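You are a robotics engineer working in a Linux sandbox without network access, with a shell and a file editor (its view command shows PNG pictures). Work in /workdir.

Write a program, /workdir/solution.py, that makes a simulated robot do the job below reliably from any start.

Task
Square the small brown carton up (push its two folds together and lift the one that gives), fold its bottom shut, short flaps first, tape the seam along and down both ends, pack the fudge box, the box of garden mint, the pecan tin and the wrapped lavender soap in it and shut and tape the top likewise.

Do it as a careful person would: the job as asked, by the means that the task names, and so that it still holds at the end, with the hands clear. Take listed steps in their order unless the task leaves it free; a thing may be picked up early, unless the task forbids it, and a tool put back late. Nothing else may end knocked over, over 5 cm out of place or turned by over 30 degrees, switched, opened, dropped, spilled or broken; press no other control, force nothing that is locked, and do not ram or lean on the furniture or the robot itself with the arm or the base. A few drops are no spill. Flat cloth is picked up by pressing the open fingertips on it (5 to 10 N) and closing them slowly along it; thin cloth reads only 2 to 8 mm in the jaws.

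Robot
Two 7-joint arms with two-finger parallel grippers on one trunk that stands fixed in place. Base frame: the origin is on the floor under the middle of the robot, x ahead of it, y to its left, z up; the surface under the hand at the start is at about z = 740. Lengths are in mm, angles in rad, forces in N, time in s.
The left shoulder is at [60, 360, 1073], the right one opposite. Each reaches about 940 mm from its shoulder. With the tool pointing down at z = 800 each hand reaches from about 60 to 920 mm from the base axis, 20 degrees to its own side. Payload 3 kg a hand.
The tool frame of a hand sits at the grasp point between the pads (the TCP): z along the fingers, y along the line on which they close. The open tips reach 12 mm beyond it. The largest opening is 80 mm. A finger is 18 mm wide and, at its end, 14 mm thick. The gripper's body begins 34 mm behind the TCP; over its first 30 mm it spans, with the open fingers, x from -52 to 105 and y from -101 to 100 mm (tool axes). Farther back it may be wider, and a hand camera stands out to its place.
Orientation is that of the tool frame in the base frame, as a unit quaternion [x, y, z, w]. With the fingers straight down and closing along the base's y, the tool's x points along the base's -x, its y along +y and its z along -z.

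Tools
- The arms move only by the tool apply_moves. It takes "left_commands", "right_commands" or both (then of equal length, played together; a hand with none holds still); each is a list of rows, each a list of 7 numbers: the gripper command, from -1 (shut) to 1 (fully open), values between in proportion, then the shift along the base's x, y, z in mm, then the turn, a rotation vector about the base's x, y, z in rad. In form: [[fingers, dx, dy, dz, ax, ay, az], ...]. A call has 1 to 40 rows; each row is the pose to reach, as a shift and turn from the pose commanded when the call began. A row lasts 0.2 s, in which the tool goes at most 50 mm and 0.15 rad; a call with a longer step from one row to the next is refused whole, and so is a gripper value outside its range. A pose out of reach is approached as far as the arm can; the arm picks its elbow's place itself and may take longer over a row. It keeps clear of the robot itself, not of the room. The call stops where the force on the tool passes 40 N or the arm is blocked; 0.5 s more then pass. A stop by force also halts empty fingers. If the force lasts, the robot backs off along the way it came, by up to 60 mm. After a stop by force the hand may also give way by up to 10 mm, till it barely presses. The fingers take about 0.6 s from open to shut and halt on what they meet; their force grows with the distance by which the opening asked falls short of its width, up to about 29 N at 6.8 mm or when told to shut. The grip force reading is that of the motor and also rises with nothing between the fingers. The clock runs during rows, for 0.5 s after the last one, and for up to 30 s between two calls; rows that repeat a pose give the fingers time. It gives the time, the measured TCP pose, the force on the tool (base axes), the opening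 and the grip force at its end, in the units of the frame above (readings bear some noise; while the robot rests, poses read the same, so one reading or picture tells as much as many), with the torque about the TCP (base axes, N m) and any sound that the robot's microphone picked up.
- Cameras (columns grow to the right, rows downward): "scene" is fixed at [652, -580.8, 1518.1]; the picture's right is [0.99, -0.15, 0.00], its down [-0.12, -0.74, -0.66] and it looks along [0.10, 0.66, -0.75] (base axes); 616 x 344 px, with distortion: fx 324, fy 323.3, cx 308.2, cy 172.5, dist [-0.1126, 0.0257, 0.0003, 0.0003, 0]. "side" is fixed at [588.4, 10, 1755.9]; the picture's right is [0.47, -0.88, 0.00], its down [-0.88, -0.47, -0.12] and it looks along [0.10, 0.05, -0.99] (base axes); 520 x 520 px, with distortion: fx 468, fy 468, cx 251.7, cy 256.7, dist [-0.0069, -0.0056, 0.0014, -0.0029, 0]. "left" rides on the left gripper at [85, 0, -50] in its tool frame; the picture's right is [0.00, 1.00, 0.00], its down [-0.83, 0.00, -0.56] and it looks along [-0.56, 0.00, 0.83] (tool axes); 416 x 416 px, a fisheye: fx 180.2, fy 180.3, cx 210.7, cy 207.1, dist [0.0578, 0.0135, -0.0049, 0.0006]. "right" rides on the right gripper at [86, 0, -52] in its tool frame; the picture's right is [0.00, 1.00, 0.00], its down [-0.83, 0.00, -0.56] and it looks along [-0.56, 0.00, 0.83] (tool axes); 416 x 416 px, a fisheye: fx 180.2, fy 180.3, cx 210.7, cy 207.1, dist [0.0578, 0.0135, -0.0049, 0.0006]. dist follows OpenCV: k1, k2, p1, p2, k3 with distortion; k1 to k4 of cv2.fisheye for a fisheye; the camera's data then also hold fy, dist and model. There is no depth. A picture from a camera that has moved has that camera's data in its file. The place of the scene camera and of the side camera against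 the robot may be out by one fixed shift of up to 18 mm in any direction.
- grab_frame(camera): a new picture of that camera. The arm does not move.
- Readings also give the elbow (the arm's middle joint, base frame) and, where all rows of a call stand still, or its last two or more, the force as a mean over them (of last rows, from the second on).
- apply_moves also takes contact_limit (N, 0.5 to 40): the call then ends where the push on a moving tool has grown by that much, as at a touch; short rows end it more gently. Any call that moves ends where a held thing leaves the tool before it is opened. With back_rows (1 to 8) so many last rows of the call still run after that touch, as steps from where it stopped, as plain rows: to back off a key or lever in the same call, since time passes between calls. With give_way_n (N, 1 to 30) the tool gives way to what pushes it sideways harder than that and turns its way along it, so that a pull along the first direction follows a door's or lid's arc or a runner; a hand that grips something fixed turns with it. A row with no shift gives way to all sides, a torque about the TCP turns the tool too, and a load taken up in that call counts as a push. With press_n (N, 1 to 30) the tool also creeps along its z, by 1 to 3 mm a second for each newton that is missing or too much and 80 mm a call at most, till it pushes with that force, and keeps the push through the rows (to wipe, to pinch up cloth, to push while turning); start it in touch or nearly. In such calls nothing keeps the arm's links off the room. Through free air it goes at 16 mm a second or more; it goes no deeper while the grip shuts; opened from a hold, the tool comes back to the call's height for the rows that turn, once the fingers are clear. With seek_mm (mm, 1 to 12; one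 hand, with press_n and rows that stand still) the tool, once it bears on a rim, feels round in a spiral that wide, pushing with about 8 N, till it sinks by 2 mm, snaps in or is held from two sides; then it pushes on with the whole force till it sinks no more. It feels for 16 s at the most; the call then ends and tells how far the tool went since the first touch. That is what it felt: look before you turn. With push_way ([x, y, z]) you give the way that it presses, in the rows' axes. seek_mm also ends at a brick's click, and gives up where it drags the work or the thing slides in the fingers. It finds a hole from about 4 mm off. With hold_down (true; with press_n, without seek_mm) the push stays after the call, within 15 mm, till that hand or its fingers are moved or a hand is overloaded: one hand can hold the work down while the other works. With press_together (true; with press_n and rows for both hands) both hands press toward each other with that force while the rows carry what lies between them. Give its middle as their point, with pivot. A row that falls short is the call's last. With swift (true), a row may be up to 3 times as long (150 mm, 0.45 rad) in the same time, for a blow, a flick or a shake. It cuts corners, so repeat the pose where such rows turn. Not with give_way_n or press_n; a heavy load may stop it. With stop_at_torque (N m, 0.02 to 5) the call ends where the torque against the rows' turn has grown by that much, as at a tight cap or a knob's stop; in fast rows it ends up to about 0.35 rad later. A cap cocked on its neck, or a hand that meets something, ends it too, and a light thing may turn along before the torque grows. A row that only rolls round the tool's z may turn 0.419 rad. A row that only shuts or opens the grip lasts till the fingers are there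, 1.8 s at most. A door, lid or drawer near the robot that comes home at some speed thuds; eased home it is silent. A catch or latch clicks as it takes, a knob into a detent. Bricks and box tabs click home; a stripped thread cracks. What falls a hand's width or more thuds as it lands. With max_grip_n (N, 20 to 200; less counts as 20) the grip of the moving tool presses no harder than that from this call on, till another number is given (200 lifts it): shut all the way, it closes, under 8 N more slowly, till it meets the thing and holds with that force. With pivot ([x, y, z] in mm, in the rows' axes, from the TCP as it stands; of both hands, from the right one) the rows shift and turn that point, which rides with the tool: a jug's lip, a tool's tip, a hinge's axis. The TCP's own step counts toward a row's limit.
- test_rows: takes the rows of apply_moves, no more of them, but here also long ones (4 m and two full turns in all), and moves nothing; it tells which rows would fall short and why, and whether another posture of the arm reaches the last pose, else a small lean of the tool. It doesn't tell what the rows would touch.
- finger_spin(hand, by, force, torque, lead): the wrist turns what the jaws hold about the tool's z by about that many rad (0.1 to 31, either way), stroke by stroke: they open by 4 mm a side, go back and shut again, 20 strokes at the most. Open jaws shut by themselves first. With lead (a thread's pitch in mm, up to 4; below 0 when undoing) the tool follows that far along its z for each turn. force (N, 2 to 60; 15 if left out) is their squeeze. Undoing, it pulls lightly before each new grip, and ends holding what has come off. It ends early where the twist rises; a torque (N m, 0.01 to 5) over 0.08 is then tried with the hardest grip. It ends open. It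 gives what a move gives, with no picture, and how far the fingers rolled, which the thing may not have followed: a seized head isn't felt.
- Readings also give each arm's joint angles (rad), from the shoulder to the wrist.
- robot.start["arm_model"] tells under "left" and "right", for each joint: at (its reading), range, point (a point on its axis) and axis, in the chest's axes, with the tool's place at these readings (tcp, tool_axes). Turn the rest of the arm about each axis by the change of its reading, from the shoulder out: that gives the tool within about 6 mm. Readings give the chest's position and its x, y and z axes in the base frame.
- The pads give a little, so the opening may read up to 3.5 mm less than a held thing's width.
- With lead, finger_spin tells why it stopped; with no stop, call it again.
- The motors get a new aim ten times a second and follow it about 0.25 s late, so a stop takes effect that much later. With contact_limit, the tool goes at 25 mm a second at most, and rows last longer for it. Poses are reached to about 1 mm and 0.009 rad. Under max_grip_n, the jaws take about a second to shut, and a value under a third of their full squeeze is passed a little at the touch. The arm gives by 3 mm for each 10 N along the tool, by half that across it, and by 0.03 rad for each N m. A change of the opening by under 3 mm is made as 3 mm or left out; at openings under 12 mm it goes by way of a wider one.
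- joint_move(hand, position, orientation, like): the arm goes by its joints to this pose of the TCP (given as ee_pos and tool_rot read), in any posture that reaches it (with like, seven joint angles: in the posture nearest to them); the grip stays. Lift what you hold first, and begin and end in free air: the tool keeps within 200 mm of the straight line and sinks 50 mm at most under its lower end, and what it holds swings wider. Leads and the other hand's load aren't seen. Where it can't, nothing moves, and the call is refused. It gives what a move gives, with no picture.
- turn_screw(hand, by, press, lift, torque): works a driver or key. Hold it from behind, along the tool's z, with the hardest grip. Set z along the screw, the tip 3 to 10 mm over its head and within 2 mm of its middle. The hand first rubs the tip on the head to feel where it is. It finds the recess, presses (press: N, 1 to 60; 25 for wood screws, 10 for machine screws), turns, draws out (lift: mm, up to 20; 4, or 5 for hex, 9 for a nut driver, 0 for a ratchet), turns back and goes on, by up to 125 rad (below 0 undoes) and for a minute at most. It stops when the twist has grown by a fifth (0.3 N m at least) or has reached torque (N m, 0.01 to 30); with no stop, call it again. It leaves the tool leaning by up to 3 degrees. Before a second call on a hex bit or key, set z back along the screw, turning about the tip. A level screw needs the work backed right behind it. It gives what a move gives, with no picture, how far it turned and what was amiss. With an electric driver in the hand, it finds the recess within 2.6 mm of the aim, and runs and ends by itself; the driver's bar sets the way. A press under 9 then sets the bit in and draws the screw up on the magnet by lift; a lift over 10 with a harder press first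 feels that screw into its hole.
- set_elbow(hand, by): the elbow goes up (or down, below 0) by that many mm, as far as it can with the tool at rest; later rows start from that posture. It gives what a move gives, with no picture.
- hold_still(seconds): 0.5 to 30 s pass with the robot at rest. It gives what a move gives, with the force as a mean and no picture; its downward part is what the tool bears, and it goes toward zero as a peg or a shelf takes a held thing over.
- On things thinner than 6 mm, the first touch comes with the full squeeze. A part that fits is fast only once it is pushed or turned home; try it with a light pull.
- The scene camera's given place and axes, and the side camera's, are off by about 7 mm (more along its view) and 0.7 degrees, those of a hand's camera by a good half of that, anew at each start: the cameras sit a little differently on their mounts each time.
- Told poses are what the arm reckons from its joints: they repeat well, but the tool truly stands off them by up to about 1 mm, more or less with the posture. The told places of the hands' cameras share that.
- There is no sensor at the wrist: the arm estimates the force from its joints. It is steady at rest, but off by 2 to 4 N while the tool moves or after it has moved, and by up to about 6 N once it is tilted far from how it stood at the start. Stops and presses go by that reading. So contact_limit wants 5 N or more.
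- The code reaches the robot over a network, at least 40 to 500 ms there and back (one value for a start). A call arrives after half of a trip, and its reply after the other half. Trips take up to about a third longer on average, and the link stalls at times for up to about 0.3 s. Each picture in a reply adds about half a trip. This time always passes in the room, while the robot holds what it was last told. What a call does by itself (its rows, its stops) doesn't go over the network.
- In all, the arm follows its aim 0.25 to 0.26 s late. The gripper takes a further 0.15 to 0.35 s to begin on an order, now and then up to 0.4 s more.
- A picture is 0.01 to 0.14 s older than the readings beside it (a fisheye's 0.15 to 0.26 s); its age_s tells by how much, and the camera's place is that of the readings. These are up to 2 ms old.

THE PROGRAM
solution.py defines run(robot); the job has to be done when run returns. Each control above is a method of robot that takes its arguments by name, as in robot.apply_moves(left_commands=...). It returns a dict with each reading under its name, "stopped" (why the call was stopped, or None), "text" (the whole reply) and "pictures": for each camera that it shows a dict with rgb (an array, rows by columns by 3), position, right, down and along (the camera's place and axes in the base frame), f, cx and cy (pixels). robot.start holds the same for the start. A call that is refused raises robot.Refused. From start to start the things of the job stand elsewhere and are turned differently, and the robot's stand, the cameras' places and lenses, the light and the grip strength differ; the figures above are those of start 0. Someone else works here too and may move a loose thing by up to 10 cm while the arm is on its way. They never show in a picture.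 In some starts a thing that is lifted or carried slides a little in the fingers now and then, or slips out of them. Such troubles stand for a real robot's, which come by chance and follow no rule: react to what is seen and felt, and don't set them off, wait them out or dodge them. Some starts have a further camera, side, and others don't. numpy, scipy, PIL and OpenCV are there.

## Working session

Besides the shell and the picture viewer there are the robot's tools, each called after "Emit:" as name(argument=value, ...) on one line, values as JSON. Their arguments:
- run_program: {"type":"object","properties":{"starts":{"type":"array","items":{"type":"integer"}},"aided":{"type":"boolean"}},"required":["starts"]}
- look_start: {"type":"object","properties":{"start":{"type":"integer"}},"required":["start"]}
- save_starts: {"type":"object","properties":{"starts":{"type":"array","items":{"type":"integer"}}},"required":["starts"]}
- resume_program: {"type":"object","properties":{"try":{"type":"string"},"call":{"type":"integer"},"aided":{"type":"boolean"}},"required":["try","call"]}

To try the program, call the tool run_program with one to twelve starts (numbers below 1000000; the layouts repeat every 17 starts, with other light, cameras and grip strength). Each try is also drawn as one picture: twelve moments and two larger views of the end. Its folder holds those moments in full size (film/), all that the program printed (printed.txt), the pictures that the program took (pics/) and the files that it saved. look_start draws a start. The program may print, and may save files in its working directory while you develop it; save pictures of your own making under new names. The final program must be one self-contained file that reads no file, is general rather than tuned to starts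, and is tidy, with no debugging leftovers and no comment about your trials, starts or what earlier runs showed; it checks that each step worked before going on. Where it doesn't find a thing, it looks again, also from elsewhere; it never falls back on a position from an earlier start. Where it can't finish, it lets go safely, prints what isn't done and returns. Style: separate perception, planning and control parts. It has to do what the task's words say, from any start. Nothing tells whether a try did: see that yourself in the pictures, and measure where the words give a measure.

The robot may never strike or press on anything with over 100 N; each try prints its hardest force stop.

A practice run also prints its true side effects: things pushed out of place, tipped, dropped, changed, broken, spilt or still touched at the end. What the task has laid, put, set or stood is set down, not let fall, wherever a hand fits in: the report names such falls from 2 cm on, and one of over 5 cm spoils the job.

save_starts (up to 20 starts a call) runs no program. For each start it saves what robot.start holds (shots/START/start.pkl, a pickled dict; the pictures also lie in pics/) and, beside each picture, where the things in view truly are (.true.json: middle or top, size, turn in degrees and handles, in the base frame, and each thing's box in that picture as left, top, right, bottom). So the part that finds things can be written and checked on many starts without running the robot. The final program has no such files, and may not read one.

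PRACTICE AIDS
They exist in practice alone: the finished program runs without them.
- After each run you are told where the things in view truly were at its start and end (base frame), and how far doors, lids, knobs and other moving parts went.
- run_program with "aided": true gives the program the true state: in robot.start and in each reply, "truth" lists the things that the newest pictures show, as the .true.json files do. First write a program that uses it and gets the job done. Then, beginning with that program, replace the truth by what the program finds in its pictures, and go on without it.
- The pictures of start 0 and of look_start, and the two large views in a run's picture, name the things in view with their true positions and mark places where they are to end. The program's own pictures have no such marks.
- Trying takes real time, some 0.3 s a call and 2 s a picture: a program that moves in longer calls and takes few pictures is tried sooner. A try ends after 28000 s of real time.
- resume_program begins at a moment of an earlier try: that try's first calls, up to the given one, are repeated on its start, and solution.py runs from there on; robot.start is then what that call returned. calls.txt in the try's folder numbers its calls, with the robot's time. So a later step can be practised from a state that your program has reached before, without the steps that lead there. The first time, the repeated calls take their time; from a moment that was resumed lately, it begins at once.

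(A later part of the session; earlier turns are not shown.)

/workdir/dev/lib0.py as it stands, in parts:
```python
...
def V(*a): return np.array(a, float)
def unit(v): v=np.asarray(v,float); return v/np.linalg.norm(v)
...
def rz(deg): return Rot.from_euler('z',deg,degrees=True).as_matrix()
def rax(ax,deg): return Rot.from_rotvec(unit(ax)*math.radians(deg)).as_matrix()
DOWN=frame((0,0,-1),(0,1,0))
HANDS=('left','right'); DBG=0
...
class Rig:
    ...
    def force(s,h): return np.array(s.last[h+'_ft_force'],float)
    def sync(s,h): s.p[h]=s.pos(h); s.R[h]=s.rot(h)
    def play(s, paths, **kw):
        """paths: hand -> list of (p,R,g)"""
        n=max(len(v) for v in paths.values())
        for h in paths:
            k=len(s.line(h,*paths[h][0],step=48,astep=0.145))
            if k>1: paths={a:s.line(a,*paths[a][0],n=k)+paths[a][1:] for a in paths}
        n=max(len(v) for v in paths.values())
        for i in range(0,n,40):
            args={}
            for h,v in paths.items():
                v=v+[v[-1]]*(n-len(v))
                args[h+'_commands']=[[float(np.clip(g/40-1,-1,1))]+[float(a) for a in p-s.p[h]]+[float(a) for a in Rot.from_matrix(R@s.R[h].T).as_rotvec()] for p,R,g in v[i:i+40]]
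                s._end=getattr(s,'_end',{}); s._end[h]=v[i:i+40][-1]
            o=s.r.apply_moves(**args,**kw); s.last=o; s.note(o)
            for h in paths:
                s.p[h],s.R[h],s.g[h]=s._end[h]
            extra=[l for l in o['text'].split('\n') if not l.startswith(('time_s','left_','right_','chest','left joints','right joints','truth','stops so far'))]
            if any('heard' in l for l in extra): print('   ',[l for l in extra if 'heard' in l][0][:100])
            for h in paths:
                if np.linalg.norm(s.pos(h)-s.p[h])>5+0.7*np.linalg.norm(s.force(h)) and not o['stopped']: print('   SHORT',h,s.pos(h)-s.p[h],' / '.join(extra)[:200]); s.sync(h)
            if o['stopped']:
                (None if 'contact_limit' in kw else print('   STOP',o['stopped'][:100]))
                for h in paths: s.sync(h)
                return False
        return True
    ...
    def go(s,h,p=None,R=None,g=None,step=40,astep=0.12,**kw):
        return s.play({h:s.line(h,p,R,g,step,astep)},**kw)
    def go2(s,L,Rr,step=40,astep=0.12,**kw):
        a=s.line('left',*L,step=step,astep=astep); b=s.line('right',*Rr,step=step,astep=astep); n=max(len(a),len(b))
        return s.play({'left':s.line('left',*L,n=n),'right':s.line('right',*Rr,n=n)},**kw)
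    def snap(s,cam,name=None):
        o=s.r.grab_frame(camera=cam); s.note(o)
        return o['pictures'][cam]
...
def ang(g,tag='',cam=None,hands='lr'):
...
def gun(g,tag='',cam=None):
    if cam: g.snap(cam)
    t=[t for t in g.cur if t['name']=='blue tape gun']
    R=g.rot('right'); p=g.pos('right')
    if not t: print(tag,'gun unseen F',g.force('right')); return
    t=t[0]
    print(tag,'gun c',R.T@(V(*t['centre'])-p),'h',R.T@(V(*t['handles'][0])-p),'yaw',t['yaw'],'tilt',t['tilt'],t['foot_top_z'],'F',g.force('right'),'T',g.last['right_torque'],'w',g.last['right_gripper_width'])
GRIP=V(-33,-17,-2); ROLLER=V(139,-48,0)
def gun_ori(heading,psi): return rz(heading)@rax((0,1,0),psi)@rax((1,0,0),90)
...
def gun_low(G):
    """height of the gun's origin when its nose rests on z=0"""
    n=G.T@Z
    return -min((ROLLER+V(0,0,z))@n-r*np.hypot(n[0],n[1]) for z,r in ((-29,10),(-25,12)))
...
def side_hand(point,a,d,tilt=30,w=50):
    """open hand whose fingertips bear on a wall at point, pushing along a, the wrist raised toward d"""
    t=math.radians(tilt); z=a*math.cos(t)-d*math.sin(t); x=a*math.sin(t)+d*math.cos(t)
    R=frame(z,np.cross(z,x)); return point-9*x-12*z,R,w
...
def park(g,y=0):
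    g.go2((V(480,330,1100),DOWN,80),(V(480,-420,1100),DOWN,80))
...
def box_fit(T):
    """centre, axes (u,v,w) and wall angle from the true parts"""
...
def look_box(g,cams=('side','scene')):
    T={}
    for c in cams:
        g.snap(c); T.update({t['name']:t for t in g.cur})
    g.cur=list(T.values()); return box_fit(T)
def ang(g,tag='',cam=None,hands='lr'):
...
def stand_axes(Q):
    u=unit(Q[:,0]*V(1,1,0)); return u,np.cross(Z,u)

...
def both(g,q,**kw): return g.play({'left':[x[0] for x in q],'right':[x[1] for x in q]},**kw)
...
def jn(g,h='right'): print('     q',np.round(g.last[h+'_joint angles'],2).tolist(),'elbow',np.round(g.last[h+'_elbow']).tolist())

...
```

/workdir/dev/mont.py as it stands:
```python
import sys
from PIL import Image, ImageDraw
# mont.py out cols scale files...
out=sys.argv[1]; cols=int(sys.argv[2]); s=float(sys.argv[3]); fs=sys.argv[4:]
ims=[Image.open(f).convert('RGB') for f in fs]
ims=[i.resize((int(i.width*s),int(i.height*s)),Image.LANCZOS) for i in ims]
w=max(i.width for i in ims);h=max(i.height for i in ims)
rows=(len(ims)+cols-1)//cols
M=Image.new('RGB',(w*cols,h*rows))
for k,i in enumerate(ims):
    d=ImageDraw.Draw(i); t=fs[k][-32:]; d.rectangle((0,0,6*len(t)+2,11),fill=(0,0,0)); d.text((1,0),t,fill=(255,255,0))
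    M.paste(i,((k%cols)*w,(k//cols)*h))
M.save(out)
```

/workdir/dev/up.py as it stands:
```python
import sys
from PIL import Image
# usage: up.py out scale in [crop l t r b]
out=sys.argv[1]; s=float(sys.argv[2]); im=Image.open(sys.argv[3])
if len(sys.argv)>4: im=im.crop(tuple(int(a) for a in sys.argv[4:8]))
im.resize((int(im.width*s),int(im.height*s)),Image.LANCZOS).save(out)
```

```bash
cd /workdir; cat > dev/br.py <<'EOF'
import sys
from PIL import Image
import numpy as np
# br.py out gain scale in [l t r b]
im=Image.open(sys.argv[4]).convert('RGB')
if len(sys.argv)>5: im=im.crop(tuple(int(a) for a in sys.argv[5:9]))
a=np.clip(np.array(im)/255*float(sys.argv[2]),0,1)**0.85; s=float(sys.argv[3])
Image.fromarray((a*255).astype('uint8')).resize((int(im.width*s),int(im.height*s)),Image.LANCZOS).save(sys.argv[1])
EOF
R=runs/046_start8/pics; set -- $(ls $R/*left.png | tail -2); python3 dev/br.py v/a.png 1.6 2.5 $1 70 70 350 340;  python3 dev/br.py v/b.png 1.6 2.5 $2 70 70 350 340; python3 dev/up.py v/c.png 3 $(ls $R/*scene.png | tail -1) 160 70 400 260; python3 dev/mont.py v/1.png 3 0.9 v/a.png v/b.png v/c.png
```

```text
(no output)
```

View /workdir/v/1.png

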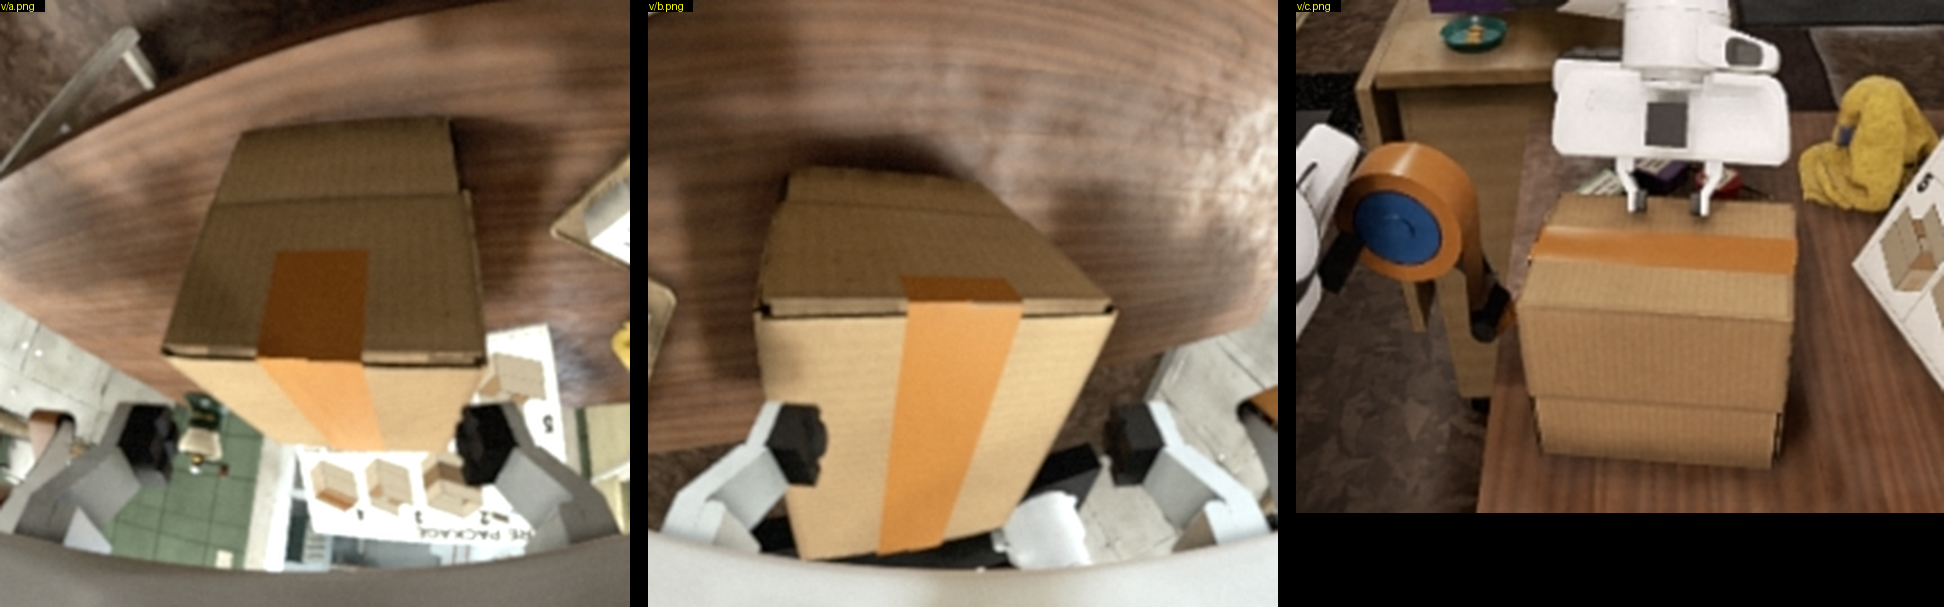

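```bash
cd /workdir; tail -8 runs/046_start8/calls.txt; cat >> dev/lib0.py <<'EOF'

def put_gun(g,C,yaw):
    G0=rz(yaw); G1=gun_ori(yaw,50); rv=Rot.from_matrix(G1@G0.T).as_rotvec()
    nose=C+G0@(ROLLER+V(0,0,-29)); path=[]
    for k in range(20,-1,-1):
        G=Rot.from_rotvec(rv*k/20).as_matrix()@G0
        o=nose-G@(ROLLER+V(0,0,-29)); o[2]=740+gun_low(G)+max(0,k-13)*8
        path.append((o+G@GRIP,G@DOWN,0))
    g.go('right',path[0][0]+Z*60,path[0][1]); g.go('right',*path[0]); g.play({'right':path}); gun(g,'down')
    g.go('right',g=44); g.go('right',g.p['right']+Z*120)
def wall_hand(point,a,d,tilt,w=60):
    p,R,w=side_hand(point,a,d,tilt,w)
    return (p if tilt>=0 else p-18*d+18*R[:,0]),R,w
def flip(g,c,u,v,end,sq=4):
    def hands(c,deg,gap):
        Q=rax(v,-deg); lam=np.interp(deg,[0,80,180],[25,0,-45])
        return [wall_hand(c+Q@(-7*Z+s*v*(78.5+gap)),-s*v,Q@Z,lam) for s in (1,-1)]
    g.go2(*hands(c+Z*150,0,50)); g.go2(*hands(c,0,20)); jn(g,'left'); jn(g); g.go2(*hands(c,0,-sq),step=5); ang(g,'hold','side')
    g.go2(*hands(c+Z*60,0,-sq),step=15); ang(g,'lift','side')
    for a0 in range(0,180,45):
        both(g,[hands(c+Z*60+(end+Z*60-c-Z*60)*max(0,(a-90)/90),a,-sq) for a in range(a0+5,a0+46,5)]); ang(g,'roll%d'%(a0+45),'side')
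    jn(g,'left'); jn(g)
    g.go2(*hands(end+Z*1,180,-sq),step=10); ang(g,'down','side'); g.go2(*hands(end+Z*1,180,20),step=5); g.go2(*hands(end+Z*200,180,60))
EOF
cat > dev/e11.py <<'EOF'
def run(robot):
    g=Rig(robot); g.g['right']=0
    g.go('left',V(560,250,1100),DOWN)
    put_gun(g,V(665,-482,769),-3); g.go('right',V(560,-400,1050),DOWN)
    c,Q,th=look_box(g,('scene','side')); u,v=stand_axes(Q); gun(g,'gun')
    flip(g,c,u,v,V(c[0],c[1],792.25))
    park(g); ang(g,'end',('scene','side'))
EOF
cat dev/lib0.py dev/e11.py > solution.py
```

```text
217 434.8 s apply_moves
218 437.4 s apply_moves
219 438.6 s apply_moves
220 441.6 s apply_moves
221 441.7 s grab_frame
222 444.4 s apply_moves
223 450.2 s apply_moves
224 450.3 s grab_frame
```

Emit:
resume_program(try="046_start8", call=222, aided=true)

```text
start 8: the program ran to its end; ended at 490 s after 30 calls; force stops 0; side effects: none; picture: runs/047_start8/film.png
truly, at the start (base frame, mm): small brown carton middle [624.0, -102.0, 742.0], turned -88.0 degrees; fudge box middle [643.0, 136.0, 760.0], turned 53.0 degrees; small brown carton inside top [579.0, -103.0, 818.0], turned -88.0 degrees; box of garden mint middle [564.0, 197.0, 764.0], turned 53.0 degrees; pecan tin middle [702.0, 213.0, 763.0], turned 53.0 degrees; wrapped lavender soap middle [626.0, 271.0, 757.0], turned 53.0 degrees; small brown carton front bottom flap middle [535.0, -104.0, 742.0], turned to 0.0 degrees (shut 90.0, open 0.0); small brown carton left bottom flap middle [538.0, -74.0, 748.0], turned to 0.0 degrees (shut 90.0, open 0.0); small brown carton back bottom flap middle [539.0, -254.0, 751.0], turned to 0.0 degrees (shut 90.0, open 0.0); wooden gift tray middle [631.0, 202.0, 745.0], turned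 53.0 degrees; small brown carton left wall middle [623.0, -71.0, 748.0], turned to 2.0 degrees (shut 90.0, open 0.0); small brown carton back wall middle [628.0, -251.0, 751.0], turned to 178.0 degrees (shut 90.0, open 0.0); small brown carton right bottom flap middle [543.0, -284.0, 744.0], turned to -0.0 degrees (shut 90.0, open 0.0); small brown carton right wall middle [628.0, -282.0, 744.0], turned to 2.0 degrees (shut 90.0, open 0.0); small brown carton left top flap middle [708.0, -69.0, 748.0], turned to 0.0 degrees (shut 90.0, open 0.0); small brown carton front top flap middle [712.0, -99.0, 742.0], turned to 0.0 degrees (shut 90.0, open 0.0)
truly, at the end (base frame, mm): small brown carton middle [654.0, -186.0, 866.0], turned -8.0 degrees; fudge box middle [643.0, 136.0, 760.0], turned 53.0 degrees; small brown carton inside top [665.0, -110.0, 911.0], turned -8.0 degrees; box of garden mint middle [564.0, 197.0, 764.0], turned 53.0 degrees; pecan tin middle [702.0, 213.0, 763.0], turned 53.0 degrees; wrapped lavender soap middle [626.0, 271.0, 757.0], turned 53.0 degrees; lid middle [650.0, 560.0, 1010.0], turned 90.0 degrees; water bottle middle [650.0, 560.0, 906.0], turned 90.0 degrees; small brown carton front bottom flap middle [660.0, -148.0, 917.0], turned to 90.2 degrees (shut 90.0, open 0.0); small brown carton left bottom flap middle [599.0, -101.0, 913.0], turned to 90.0 degrees (shut 90.0, open 0.0); blue tape gun middle [665.0, -481.0, 769.0], turned -3.0 degrees; pill dish middle [370.0, 580.0, 810.0], turned 0.0 degrees; wooden gift tray middle [631.0, 202.0, 745.0], turned 53.0 degrees; small brown carton left wall middle [561.0, -94.0, 866.0], turned to 89.0 degrees (shut 90.0, open 0.0); small brown carton front top flap middle [654.0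, -186.0, 778.0], turned to 0.1 degrees (shut 90.0, open 0.0); small brown carton right bottom flap middle [735.0, -119.0, 913.0], turned to 90.0 degrees (shut 90.0, open 0.0)
truly, parts that move: small brown carton front bottom flap turns from 90 (shut) to 0 (open) degrees: 0 at the start, 0 to 90.3 on the way, 90.2 at the end; small brown carton left bottom flap turns from 90 (shut) to 0 (open) degrees: 0 at the start, 0 to 90 on the way, 90 at the end; small brown carton back bottom flap turns from 90 (shut) to 0 (open) degrees: 0 at the start, 0 to 90.3 on the way, 90.3 at the end; small brown carton left wall turns from 90 (shut) to 0 (open) degrees: 2 at the start, 2 to 89 on the way, 89 at the end; small brown carton back wall turns from 90 (shut) to 0 (open) degrees: 178 at the start, 91 to 178 on the way, 91 at the end; small brown carton right bottom flap turns from 90 (shut) to 0 (open) degrees: -0 at the start, -0 to 90 on the way, 90 at the end; small brown carton right wall turns from 90 (shut) to 0 (open) degrees: 2 at the start, 2 to 89 on the way, 89 at the end; small brown carton left top flap turns from 90 (shut) to 0 (open) degrees: 0 at the start, 0 to 0 on the way, 0 at the end
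down gun c [-31.9  17.3  -0.9] h [61.3  0.3 -0.9] yaw -3.0 tilt 0 [740.0, 798.0] F [-0.5 -0.3 -4.3] T [0.01, -0.13, 0.06] w 22.1
gun gun c [-106.2  -80.8  281. ] h [-12.3 -94.4 281.2] yaw -3.0 tilt 0 [740.0, 798.0] F [ 0.  -0.4 -1.9] T [0.03, -0.13, -0.13] w 43.9
     q [-0.44, 1.03, 0.93, 1.82, 0.66, 0.64, 1.03] elbow [357.0, 425.0, 1193.0]
     q [0.52, 0.57, -0.56, 2.16, 1.66, 1.36, 0.55] elbow [281.0, -283.0, 1301.0]
[hold] W89.0 B 90,90,90,90 T ?,0,1,1 c[620,-103,866] u-9/0 v-90 |l [637,-11,856] F[0,6,0] |r [607,-195,856] F[0,-10,1]
[lift] W89.0 B 90,90,90,90 T ?,0,1,1 c[620,-103,868] u-9/-0 v-90 |l [636,-11,916] F[0,4,-1] |r [607,-195,916] F[2,-8,0]
[roll45] W89.0 B 90,90,90,90 T ?,0,1,1 c[629,-104,866] u-9/0 v-90 |l [645,-14,918] F[-1,6,3] |r [616,-196,919] F[-2,-10,7]
[roll90] W89.0 B 90,90,90,90 T 0,?,1,0 c[653,-108,868] u-9/1 v-89 |l [653,-16,925] F[0,4,1] |r [625,-196,926] F[1,-9,2]
[roll135] W89.0 B 90,90,90,90 T 0,?,1,0 c[667,-110,866] u-9/-0 v-90 |l [652,-14,906] F[0,5,5] |r [623,-198,906] F[1,-9,3]
[roll180] W89.0 B 90,90,90,90 T 0,?,0,1 c[667,-110,866] u-8/-0 v-90 |l [636,-11,880] F[1,6,1] |r [607,-196,881] F[-1,-10,1]
     q [-0.54, 1.18, 1.14, 1.84, -0.42, 0.54, -1.2] elbow [360.0, 454.0, 1162.0]
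     q [0.91, 0.5, -0.82, 2.17, 1.49, 1.08, -2.34] elbow [232.0, -238.0, 1322.0]
[down] W89.0 B 90,90,90,90 T 0,0,0,1 c[667,-110,866] u-8/0 v-90 |l [636,-11,821] F[0,6,1] |r [607,-196,821] F[0,-10,2]
[end] W89.0 B 90,90,90,? T ?,?,0,? c[667,-110,866] u-9/0 v-90 |l [480,331,1100] F[0,1,2] |r [480,-420,1101] F[0,1,-2]
```

```bash
cd /workdir; grep -l "^lane" runs/*/printed.txt | xargs tail -n 8; R=runs/047_start8; ls $R/film; python3 dev/mont.py v/1.png 2 1.2 $(ls $R/film/*.png | tail -4)
```

```text
lane 0 [-4.2 -0.7  9.1] [4.6 0.3 6.7] [-20.  -1.] [-4.5  0.7  5.7] [1. 1.]
off 0 [-3.7 -1.5  9.1] [ 4.6 -1.2  7.5] [-17.  -0.] [-4.5 -0.5  9.9] [2. 1.]
lane 20 [-4.1 -3.   9.3] [ 3.  -0.9  7.6] [-19.  -0.] [-4.7  0.  10.1] [1. 1.]
back 20 [-4.5 -0.1 10.3] [3.3 0.3 8.3] [-22.  -0.] [-5.7  1.1 11.8] [-0.  0.]
back -20 [-5.  -1.7 11.8] [5.2 1.  9.8] [-21.   1.] [-5.3 -0.6 11.1] [-0.  1.]
00_382s.png
01_409s.png
02_409s.png
03_432s.png
04_455s.png
05_455s.png
06_460s.png
07_460s.png
08_486s.png
09_490s.png
10_490s.png
11_490s.png
```

View /workdir/v/1.png

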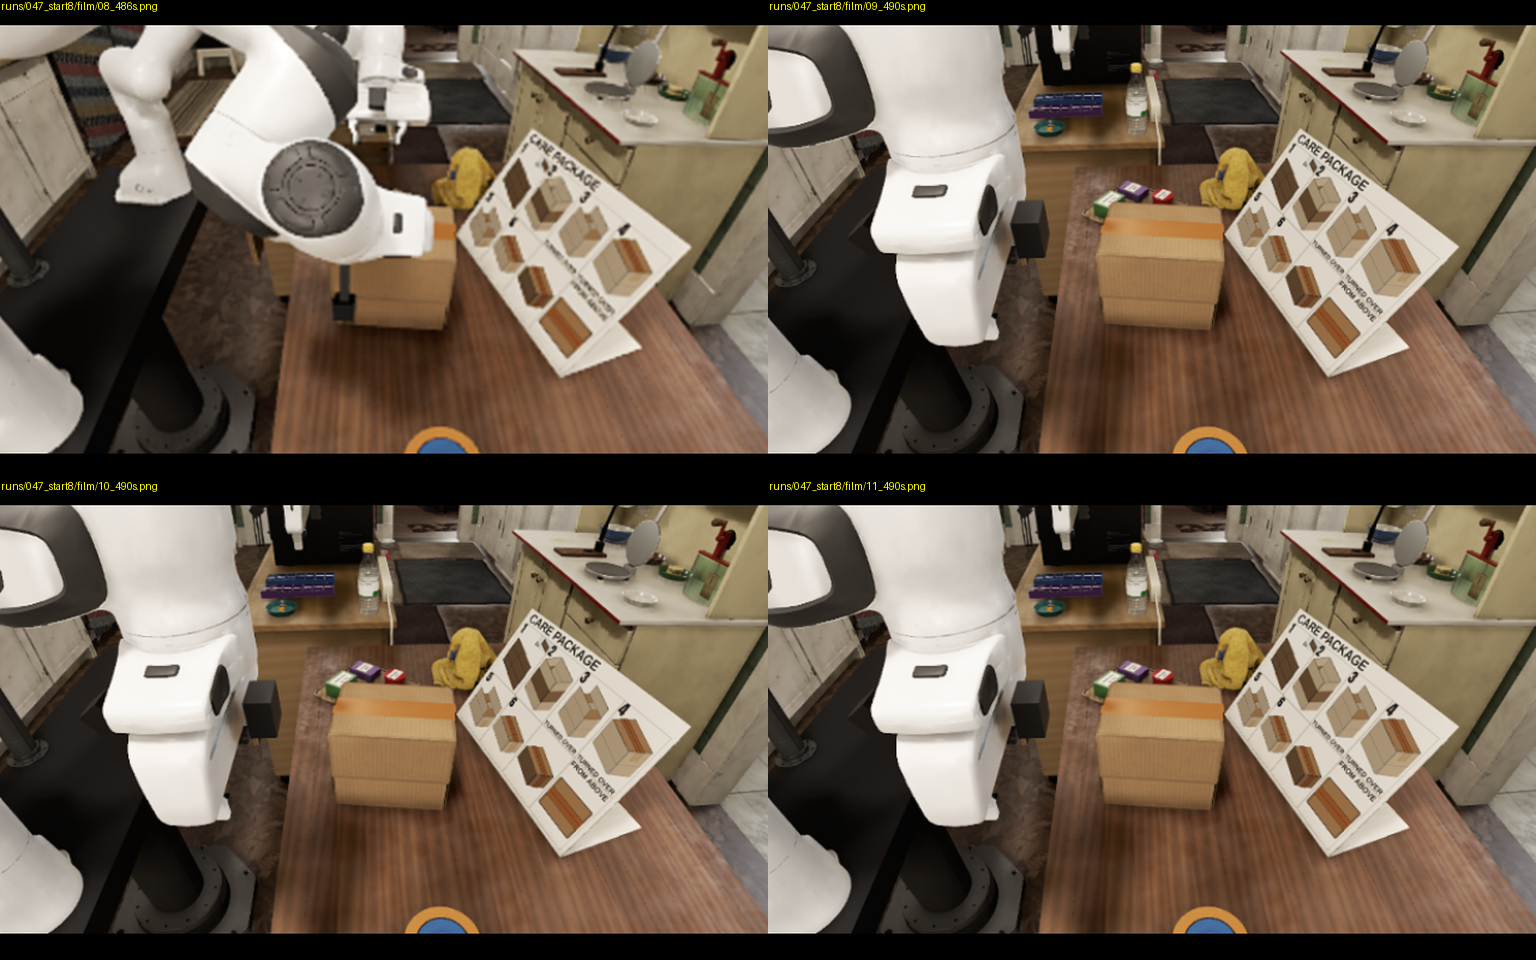

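```bash
cd /workdir; tail -22 runs/047_start8/calls.txt | head -8; cat > dev/e11.py <<'EOF'
def run(robot):
    g=Rig(robot)
    c,Q,th=look_box(g,('scene','side')); u,v=stand_axes(Q)
    def hands(dz,gap,lam,w): return [side_hand(c+Z*dz+s*v*(78.5+gap),-s*v,Z,lam,w) for s in (1,-1)]
    def z(): 
        g.snap('scene'); b=box_fit({t['name']:t for t in g.cur}); return (round(b[0][2]-866,1) if b else None)
    def zz():
        b=box_fit({t['name']:t for t in g.cur}); return (round(b[0][2]-866,1) if b else None)
    g.go2(*hands(150,50,25,60))
    for lam,w,sq,kw in ((25,60,4,{}),(25,60,9,{}),(0,60,4,{}),(25,0,4,{}),(25,60,1,dict(press_n=10,press_together=True))):
        g.go2(*hands(10,20,lam,w)); g.go2(*hands(10,-sq,lam,w),step=5); out=[z(),g.force('left'),g.force('right')]
        for dz in (15,20,30):
            if kw: g.sync('left'); g.sync('right'); g.play({h:[(g.p[h]+Z*k*(5 if dz==30 else 2.5),g.R[h],w) for k in (1,2)] for h in HANDS},**kw)
            else: g.go2(*hands(dz,-sq,lam,w),step=5)
            out+=[z()]
        out+=[g.force('left'),g.force('right')]
        robot.hold_still(seconds=2); out+=[z()]
        print(lam,w,sq,kw,*out)
        g.go2(*hands(10,-sq,lam,w),step=5); g.go2(*hands(10,20,lam,w))
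EOF
cat dev/lib0.py dev/e11.py > solution.py
```

```text
231 460.5 s grab_frame
232 465.0 s apply_moves
233 466.6 s apply_moves
234 468.3 s apply_moves
235 468.4 s grab_frame
236 469.9 s apply_moves
237 470.0 s grab_frame
238 472.5 s apply_moves
```

Emit:
resume_program(try="047_start8", call=229, aided=true)

```text
start 8: the program ran to its end; ended at 524 s after 68 calls; force stops 0; side effects: none; picture: runs/048_start8/film.png
truly, at the start (base frame, mm): small brown carton middle [624.0, -102.0, 742.0], turned -88.0 degrees; fudge box middle [643.0, 136.0, 760.0], turned 53.0 degrees; small brown carton inside top [579.0, -103.0, 818.0], turned -88.0 degrees; box of garden mint middle [564.0, 197.0, 764.0], turned 53.0 degrees; pecan tin middle [702.0, 213.0, 763.0], turned 53.0 degrees; wrapped lavender soap middle [626.0, 271.0, 757.0], turned 53.0 degrees; small brown carton front bottom flap middle [535.0, -104.0, 742.0], turned to 0.0 degrees (shut 90.0, open 0.0); small brown carton left bottom flap middle [538.0, -74.0, 748.0], turned to 0.0 degrees (shut 90.0, open 0.0); small brown carton back bottom flap middle [539.0, -254.0, 751.0], turned to 0.0 degrees (shut 90.0, open 0.0); wooden gift tray middle [631.0, 202.0, 745.0], turned 53.0 degrees; small brown carton left wall middle [623.0, -71.0, 748.0], turned to 2.0 degrees (shut 90.0, open 0.0); small brown carton back wall middle [628.0, -251.0, 751.0], turned to 178.0 degrees (shut 90.0, open 0.0); small brown carton right bottom flap middle [543.0, -284.0, 744.0], turned to -0.0 degrees (shut 90.0, open 0.0); small brown carton right wall middle [628.0, -282.0, 744.0], turned to 2.0 degrees (shut 90.0, open 0.0); small brown carton left top flap middle [708.0, -69.0, 748.0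], turned to 0.0 degrees (shut 90.0, open 0.0); small brown carton front top flap middle [712.0, -99.0, 742.0], turned to 0.0 degrees (shut 90.0, open 0.0)
truly, at the end (base frame, mm): small brown carton middle [608.0, -179.0, 866.0], turned -8.0 degrees; fudge box middle [643.0, 136.0, 760.0], turned 53.0 degrees; small brown carton inside top [620.0, -103.0, 911.0], turned -8.0 degrees; box of garden mint middle [564.0, 197.0, 764.0], turned 53.0 degrees; pecan tin middle [702.0, 213.0, 763.0], turned 53.0 degrees; wrapped lavender soap middle [626.0, 271.0, 757.0], turned 53.0 degrees; small brown carton back wall middle [634.0, -28.0, 866.0], turned to 91.1 degrees (shut 90.0, open 0.0); small brown carton front bottom flap middle [614.0, -141.0, 917.0], turned to 90.1 degrees (shut 90.0, open 0.0); small brown carton back bottom flap middle [628.0, -65.0, 917.0], turned to 90.2 degrees (shut 90.0, open 0.0); small brown carton front top flap middle [609.0, -178.0, 778.0], turned to 1.1 degrees (shut 90.0, open 0.0); small brown carton back top flap middle [633.0, -28.0, 778.0], turned to 0.8 degrees (shut 90.0, open 0.0); small brown carton left bottom flap middle [553.0, -94.0, 913.0], turned to 89.9 degrees (shut 90.0, open 0.0); small brown carton right bottom flap middle [689.0, -113.0, 913.0], turned to 89.9 degrees (shut 90.0, open 0.0); small brown carton left wall middle [515.0, -87.0, 866.0], turned to 88.9 degrees (shut 90.0, open 0.0); small brown carton right wall middle [727.0, -119.0, 866.0], turned to 88.9 degrees (shut 90.0, open 0.0); small brown carton left top flap middle [515.0, -87.0, 782.0], turned to 0.0 degrees (shut 90.0, open 0.0)
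truly, parts that move: small brown carton front bottom flap turns from 90 (shut) to 0 (open) degrees: 0 at the start, 0 to 90.2 on the way, 90.1 at the end; small brown carton left bottom flap turns from 90 (shut) to 0 (open) degrees: 0 at the start, 0 to 90 on the way, 89.9 at the end; small brown carton back bottom flap turns from 90 (shut) to 0 (open) degrees: 0 at the start, 0 to 90.3 on the way, 90.2 at the end; small brown carton left wall turns from 90 (shut) to 0 (open) degrees: 2 at the start, 2 to 89 on the way, 88.9 at the end; small brown carton back wall turns from 90 (shut) to 0 (open) degrees: 178 at the start, 91 to 178 on the way, 91.1 at the end; small brown carton right bottom flap turns from 90 (shut) to 0 (open) degrees: -0 at the start, -0 to 90 on the way, 89.9 at the end; small brown carton right wall turns from 90 (shut) to 0 (open) degrees: 2 at the start, 2 to 89 on the way, 88.9 at the end; small brown carton left top flap turns from 90 (shut) to 0 (open) degrees: 0 at the start, 0 to 0 on the way, 0 at the end
25 60 4 {} 0.3 [0.4 4.8 0.4] [ 0.9 -9.2  0.7] 0.3 0.3 0.3 [ 0.6  5.  -0.3] [ 1.3 -8.6  1.7] 0.3
25 60 9 {} 0.3 [ 1.1 13.2  0.2] [ -0.3 -17.8   2.1] 0.3 0.3 0.3 [ 2.4 12.1 -0.2] [ -0.4 -16.2   1.3] 0.3
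0 60 4 {} 0.3 [-0.8  5.3  1.8] [  0.3 -11.7   3.9] 4.2 9.2 19.3 [0.3 3.8 0. ] [ 0.1 -9.7  0.8] 19.3
25 0 4 {} 0.3 [-0.1  5.1  0.1] [ 1.  -8.7  2.8] 0.3 0.3 0.3 [0.7 4.8 0. ] [  0.5 -10.1   1.3] 0.3
25 60 1 {'press_n': 10, 'press_together': True} 0.3 [-1.3 -0.1  0.6] [ 0.4 -4.8  1.5] 0.3 0.3 0.3 [ 1.6  7.6 -0.6] [ -0.8 -13.4   1. ] 0.3
   SHORT right [-0.3  6.8  0.5]
```

```bash
cd /workdir; cat > dev/e11.py <<'EOF'
def run(robot):
    g=Rig(robot)
    c,Q,th=look_box(g,('scene','side')); u,v=stand_axes(Q)
    def hands(dz,gap,lam,d,du=0): return [side_hand(c+Z*dz+du*u+s*v*(78.5+gap),-s*v,d,lam,60) if lam>=0 else wall_hand(c+Z*dz+du*u+s*v*(78.5+gap),-s*v,d,lam) for s in (1,-1)]
    def z(): 
        g.snap('scene'); b=box_fit({t['name']:t for t in g.cur}); return (round(float(b[0][2]-866),1) if b else None)
    g.go2(*hands(150,50,25,Z)); sq=5
    for lam,d in ((5,Z),(10,Z),(15,Z),(20,Z),(-10,Z),(10,-u),(-10,-u),(-25,-u),(-15,-Z),(-30,-Z),(-45,-Z)):
        g.go2(*hands(15,20,lam,d)); g.go2(*hands(15,-sq,lam,d),step=8); out=[g.force('left'),g.force('right')]
        g.go2(*hands(30,-sq,lam,d),step=8); out+=[z()]
        print(lam,d,*out)
        g.go2(*hands(15,-sq,lam,d),step=8); g.go2(*hands(15,20,lam,d))
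EOF
cat dev/lib0.py dev/e11.py > solution.py
```

```text
(no output)
```

Emit:
resume_program(try="047_start8", call=229, aided=true)

```text
start 8: the program ran to its end; ended at 535 s after 69 calls; force stops 0; side effects: none; picture: runs/049_start8/film.png
truly, at the start (base frame, mm): small brown carton middle [624.0, -102.0, 742.0], turned -88.0 degrees; fudge box middle [643.0, 136.0, 760.0], turned 53.0 degrees; small brown carton inside top [579.0, -103.0, 818.0], turned -88.0 degrees; box of garden mint middle [564.0, 197.0, 764.0], turned 53.0 degrees; pecan tin middle [702.0, 213.0, 763.0], turned 53.0 degrees; wrapped lavender soap middle [626.0, 271.0, 757.0], turned 53.0 degrees; small brown carton front bottom flap middle [535.0, -104.0, 742.0], turned to 0.0 degrees (shut 90.0, open 0.0); small brown carton left bottom flap middle [538.0, -74.0, 748.0], turned to 0.0 degrees (shut 90.0, open 0.0); small brown carton back bottom flap middle [539.0, -254.0, 751.0], turned to 0.0 degrees (shut 90.0, open 0.0); wooden gift tray middle [631.0, 202.0, 745.0], turned 53.0 degrees; small brown carton left wall middle [623.0, -71.0, 748.0], turned to 2.0 degrees (shut 90.0, open 0.0); small brown carton back wall middle [628.0, -251.0, 751.0], turned to 178.0 degrees (shut 90.0, open 0.0); small brown carton right bottom flap middle [543.0, -284.0, 744.0], turned to -0.0 degrees (shut 90.0, open 0.0); small brown carton right wall middle [628.0, -282.0, 744.0], turned to 2.0 degrees (shut 90.0, open 0.0); small brown carton left top flap middle [708.0, -69.0, 748.0], turned to 0.0 degrees (shut 90.0, open 0.0); small brown carton front top flap middle [712.0, -99.0, 742.0], turned to 0.0 degrees (shut 90.0, open 0.0)
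truly, at the end (base frame, mm): small brown carton middle [610.0, -179.0, 866.0], turned -8.0 degrees; fudge box middle [643.0, 136.0, 760.0], turned 53.0 degrees; small brown carton inside top [621.0, -103.0, 911.0], turned -8.0 degrees; box of garden mint middle [564.0, 197.0, 764.0], turned 53.0 degrees; pecan tin middle [702.0, 213.0, 763.0], turned 53.0 degrees; wrapped lavender soap middle [626.0, 271.0, 757.0], turned 53.0 degrees; small brown carton back wall middle [635.0, -27.0, 866.0], turned to 91.1 degrees (shut 90.0, open 0.0); small brown carton front bottom flap middle [616.0, -141.0, 917.0], turned to 90.1 degrees (shut 90.0, open 0.0); small brown carton back bottom flap middle [629.0, -65.0, 917.0], turned to 90.2 degrees (shut 90.0, open 0.0); small brown carton back top flap middle [635.0, -28.0, 778.0], turned to 1.0 degrees (shut 90.0, open 0.0); small brown carton front top flap middle [610.0, -179.0, 778.0], turned to 0.6 degrees (shut 90.0, open 0.0); small brown carton left bottom flap middle [555.0, -94.0, 913.0], turned to 89.9 degrees (shut 90.0, open 0.0); small brown carton right bottom flap middle [691.0, -112.0, 913.0], turned to 89.9 degrees (shut 90.0, open 0.0); small brown carton left wall middle [517.0, -88.0, 866.0], turned to 88.9 degrees (shut 90.0, open 0.0); small brown carton right wall middle [728.0, -119.0, 866.0], turned to 88.9 degrees (shut 90.0, open 0.0); small brown carton left top flap middle [517.0, -88.0, 782.0], turned to 0.0 degrees (shut 90.0, open 0.0)
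truly, parts that move: small brown carton front bottom flap turns from 90 (shut) to 0 (open) degrees: 0 at the start, 0 to 90.2 on the way, 90.1 at the end; small brown carton left bottom flap turns from 90 (shut) to 0 (open) degrees: 0 at the start, 0 to 90 on the way, 89.9 at the end; small brown carton back bottom flap turns from 90 (shut) to 0 (open) degrees: 0 at the start, 0 to 90.3 on the way, 90.2 at the end; small brown carton left wall turns from 90 (shut) to 0 (open) degrees: 2 at the start, 2 to 89 on the way, 88.9 at the end; small brown carton back wall turns from 90 (shut) to 0 (open) degrees: 178 at the start, 91 to 178 on the way, 91.1 at the end; small brown carton right bottom flap turns from 90 (shut) to 0 (open) degrees: -0 at the start, -0 to 90 on the way, 89.9 at the end; small brown carton right wall turns from 90 (shut) to 0 (open) degrees: 2 at the start, 2 to 89 on the way, 88.9 at the end; small brown carton left top flap turns from 90 (shut) to 0 (open) degrees: 0 at the start, 0 to 0 on the way, 0 at the end
5 [0. 0. 1.] [-0.2  7.7  1.6] [  0.8 -11.8   1. ] 14.9
10 [0. 0. 1.] [-0.5  6.4  0.6] [  0.6 -11.    2.7] 15.3
15 [0. 0. 1.] [0.3 6.2 1.3] [  0.9 -11.    1. ] 15.0
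20 [0. 0. 1.] [ 0.5  5.4 -0.5] [  0.8 -11.7   1.3] 0.3
-10 [0. 0. 1.] [0.3 6.9 2.7] [  0.2 -10.6   4.8] 13.8
10 [-1.   0.1 -0. ] [1.  6.1 1.5] [ -0.3 -11.3   1.8] 14.1
-10 [-1.   0.1 -0. ] [0.2 5.8 0.5] [  0.2 -10.3   4. ] 14.8
-25 [-1.   0.1 -0. ] [-1.8  6.7  0.8] [  1.2 -12.3   4.9] 15.1
-15 [-0. -0. -1.] [-0.2  8.8 -0.7] [  0.3 -11.8   2.3] 15.1
-30 [-0. -0. -1.] [ 0.7  6.2 -1. ] [  0.9 -10.6   2.6] 0.3
-45 [-0. -0. -1.] [ 1.3  7.1 -0.2] [ -0.9 -11.5   0.9] 0.3
```

```bash
cd /workdir; cat >> dev/lib0.py <<'EOF'

def quarter(g,c,v,off,d0,lam0,lam1,end,lift,sq=5):
    """squeeze the box (centre c) along v at the offset off and roll its top toward the robot by 90 degrees"""
    def hands(c,deg,gap):
        Q=rax(v,-deg); lam=np.interp(deg,[0,90],[lam0,lam1])
        return [side_hand(c+Q@(off+s*v*(78.5+gap)),-s*v,Q@d0,lam,60) for s in (1,-1)]
    g.go2(*hands(c,0,20)); g.go2(*hands(c,0,-sq),step=8); ang(g,'hold','scene')
    g.go2(*hands(c+Z*lift,0,-sq),step=15); ang(g,'lift','scene')
    both(g,[hands(c+Z*lift+(end+Z*(lift+c[2]-end[2])-c-Z*lift)*a/90,a,-sq) for a in range(5,91,5)]); ang(g,'roll','scene')
    jn(g,'left'); jn(g)
    g.go2(*hands(end+Z*1,90,-sq),step=10); ang(g,'down','scene'); g.go2(*hands(end+Z*1,90,20),step=8); ang(g,'free','scene')
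    return hands
EOF
cat > dev/e11.py <<'EOF'
def run(robot):
    g=Rig(robot)
    c,Q,th=look_box(g,('scene','side')); u,v=stand_axes(Q)
    g.go2(*[side_hand(c+Z*150+s*v*130,-s*v,Z,10,60) for s in (1,-1)])
    c1=V(c[0],c[1],848.5)-u*15
    quarter(g,c,v,u*47+Z*9,Z,10,0,c1,45)
    c2=V(c[0],c[1],792.25)
    H=quarter(g,c1,v,Z*47+u*35+u*9,u,0,10,c2,25)
    g.go2(*H(c2+Z*200,90,60))
    park(g); ang(g,'end',('scene','side'))
EOF
cat dev/lib0.py dev/e11.py > solution.py
```

```text
(no output)
```

Emit:
resume_program(try="047_start8", call=229, aided=true)

```text
start 8: the program ran to its end; ended at 505 s after 29 calls; force stops 0; side effects: none; picture: runs/050_start8/film.png
truly, at the start (base frame, mm): small brown carton middle [624.0, -102.0, 742.0], turned -88.0 degrees; fudge box middle [643.0, 136.0, 760.0], turned 53.0 degrees; small brown carton inside top [579.0, -103.0, 818.0], turned -88.0 degrees; box of garden mint middle [564.0, 197.0, 764.0], turned 53.0 degrees; pecan tin middle [702.0, 213.0, 763.0], turned 53.0 degrees; wrapped lavender soap middle [626.0, 271.0, 757.0], turned 53.0 degrees; small brown carton front bottom flap middle [535.0, -104.0, 742.0], turned to 0.0 degrees (shut 90.0, open 0.0); small brown carton left bottom flap middle [538.0, -74.0, 748.0], turned to 0.0 degrees (shut 90.0, open 0.0); small brown carton back bottom flap middle [539.0, -254.0, 751.0], turned to 0.0 degrees (shut 90.0, open 0.0); wooden gift tray middle [631.0, 202.0, 745.0], turned 53.0 degrees; small brown carton left wall middle [623.0, -71.0, 748.0], turned to 2.0 degrees (shut 90.0, open 0.0); small brown carton back wall middle [628.0, -251.0, 751.0], turned to 178.0 degrees (shut 90.0, open 0.0); small brown carton right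 bottom flap middle [543.0, -284.0, 744.0], turned to -0.0 degrees (shut 90.0, open 0.0); small brown carton right wall middle [628.0, -282.0, 744.0], turned to 2.0 degrees (shut 90.0, open 0.0); small brown carton left top flap middle [708.0, -69.0, 748.0], turned to 0.0 degrees (shut 90.0, open 0.0); small brown carton front top flap middle [712.0, -99.0, 742.0], turned to 0.0 degrees (shut 90.0, open 0.0)
truly, at the end (base frame, mm): small brown carton middle [376.0, 81.0, 163.0], turned -97.0 degrees; fudge box middle [643.0, 136.0, 760.0], turned 53.0 degrees; small brown carton inside top [388.0, 79.0, 75.0], turned -97.0 degrees; box of garden mint middle [564.0, 197.0, 764.0], turned 53.0 degrees; pecan tin middle [702.0, 213.0, 763.0], turned 53.0 degrees; wrapped lavender soap middle [626.0, 271.0, 757.0], turned 53.0 degrees; lid middle [650.0, 560.0, 1010.0], turned 90.0 degrees; water bottle middle [650.0, 560.0, 906.0], turned 90.0 degrees; fish oil capsule middle [370.0, 563.0, 810.0], turned 2.0 degrees; blue tape gun middle [665.0, -481.0, 769.0], turned -3.0 degrees; fish oil capsule middle [370.0, 583.0, 810.0], turned 2.0 degrees; pill dish middle [370.0, 580.0, 810.0], turned 0.0 degrees; wooden gift tray middle [631.0, 202.0, 745.0], turned 53.0 degrees; fish oil capsule middle [370.0, 603.0, 810.0], turned 2.0 degrees
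truly, parts that move: small brown carton front bottom flap turns from 90 (shut) to 0 (open) degrees: 0 at the start, 0 to 90.2 on the way, 90.2 at the end; small brown carton left bottom flap turns from 90 (shut) to 0 (open) degrees: 0 at the start, 0 to 90 on the way, 89.9 at the end; small brown carton back bottom flap turns from 90 (shut) to 0 (open) degrees: 0 at the start, 0 to 90.3 on the way, 90.3 at the end; small brown carton left wall turns from 90 (shut) to 0 (open) degrees: 2 at the start, 2 to 89 on the way, 89 at the end; small brown carton back wall turns from 90 (shut) to 0 (open) degrees: 178 at the start, 91 to 178 on the way, 91 at the end; small brown carton right bottom flap turns from 90 (shut) to 0 (open) degrees: -0 at the start, -0 to 90 on the way, 89.9 at the end; small brown carton right wall turns from 90 (shut) to 0 (open) degrees: 2 at the start, 2 to 89 on the way, 89 at the end; small brown carton left top flap turns from 90 (shut) to 0 (open) degrees: 0 at the start, 0 to 2.4 on the way, 1 at the end
[hold] W89.0 B 90,90,90,90 T ?,0,1,1 c[621,-103,866] u-9/0 v-90 |l [682,-19,868] F[-1,8,1] |r [654,-201,869] F[0,-12,3]
[lift] W89.0 B 90,90,90,90 T ?,0,1,1 c[621,-103,911] u-9/0 v-90 |l [682,-19,912] F[0,6,-2] |r [654,-201,913] F[1,-11,2]
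[roll] W89.0 B 90,90,90,90 T ?,0,1,1 c[607,-102,910] u149/90 v0 |l [621,-11,957] F[1,6,0] |r [594,-191,958] F[0,-10,1]
     q [-0.7, 1.34, 1.29, 1.9, 0.62, 0.65, -0.58] elbow [350.0, 502.0, 1122.0]
     q [0.52, 0.49, -0.62, 2.23, 1.8, 1.75, -1.04] elbow [265.0, -297.0, 1320.0]
[down] W89.0 B 90,90,90,90 T 0,0,1,1 c[607,-101,850] u105/90 v0 |l [621,-11,896] F[3,8,4] |r [594,-191,897] F[-1,-12,5]
[free] W89.0 B 90,90,90,90 T 0,0,1,1 c[606,-100,848] u84/89 v0 |l [622,8,897] F[0,-4,0] |r [589,-210,897] F[2,-2,3]
[hold] W89.0 B 90,90,90,90 T 0,0,1,1 c[606,-102,849] u82/89 v0 |l [656,-17,896] F[1,6,1] |r [628,-196,896] F[0,-13,0]
[lift] W89.0 B 90,90,90,90 T ?,0,1,1 c[607,-101,872] u146/90 v0 |l [656,-16,920] F[0,6,0] |r [628,-195,920] F[0,-10,0]
   SHORT left [66.1 -5.6 12.5] right hand out of reach, approached as far as the arm can: row 1 (row 1: joint 5, 7 at its end (1 is at the shoulder); short by 2.0 mm and 0.052 rad)
   SHORT right [ 65.3 -13.5  12.4] right hand out of reach, approached as far as the arm can: row 1 (row 1: joint 5, 7 at its end (1 is at the shoulder); short by 2.0 mm and 0.052 rad)
[roll] W89.0 B 90,90,90,90 T ?,0,1,1 c[606,-101,874] u165/87 v3 |l [653,-16,923] F[1,7,1] |r [626,-196,923] F[-1,-11,-1]
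     q [-0.67, 1.61, 1.34, 1.75, 0.22, 0.66, -3.58] elbow [356.0, 494.0, 1043.0]
     q [1.12, 1.47, -1.28, 2.19, 2.86, 2.43, -3.65] elbow [269.0, -109.0, 1082.0]
[down] W88.9 B 90,90,90,90 T 2,?,-0,0 c[627,-103,901] u-9/47 v-43 |l [588,-6,830] F[0,13,3] |r [562,-187,834] F[-1,-20,10]
[free] W89.0 B 90,90,90,90 T 1,?,-0,0 c[408,-66,838] u169/31 v59 |l [587,10,830] F[0,-4,0] |r [558,-201,831] F[1,-2,1]
    heard: thud
   SHORT left [-3.4 -4.7 -0.3] 
[end] B ?,?,?,? T ?,?,?,? |l [477,325,1100] F[0,1,0] |r [480,-415,1100] F[0,0,-2]
```

```bash
cd /workdir; python3 - <<'EOF'
s=open('dev/lib0.py').read()
s=s.replace("Q=rax(v,-deg); lam=np.interp(deg,[0,90],[lam0,lam1])","Q=rax(v,deg); lam=np.interp(deg,[0,90],[lam0,lam1])")
s=s.replace("' / '.join(extra)[:200]); s.sync(h)","' / '.join(extra)[:200]); s.sync(h); assert not getattr(s,'strict',0),'short'")
open('dev/lib0.py','w').write(s)
EOF
cat > dev/e11.py <<'EOF'
def run(robot):
    g=Rig(robot); g.strict=1
    c,Q,th=look_box(g,('scene','side')); u,v=stand_axes(Q)
    d=unit(Z-u)
    g.go2(*[side_hand(c+Z*150+s*v*130,-s*v,d,10,60) for s in (1,-1)])
    c1=V(c[0],c[1],848.5)+u*15
    quarter(g,c,v,-u*35+d*9,d,10,0,c1,45)
    c2=V(c[0],c[1],792.25)
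    H=quarter(g,c1,v,Z*45-u*35-u*9,-u,0,10,c2,25)
    g.go2(*H(c2+Z*200,90,60))
    park(g); ang(g,'end',('scene','side'))
EOF
cat dev/lib0.py dev/e11.py > solution.py
```

```text
(no output)
```

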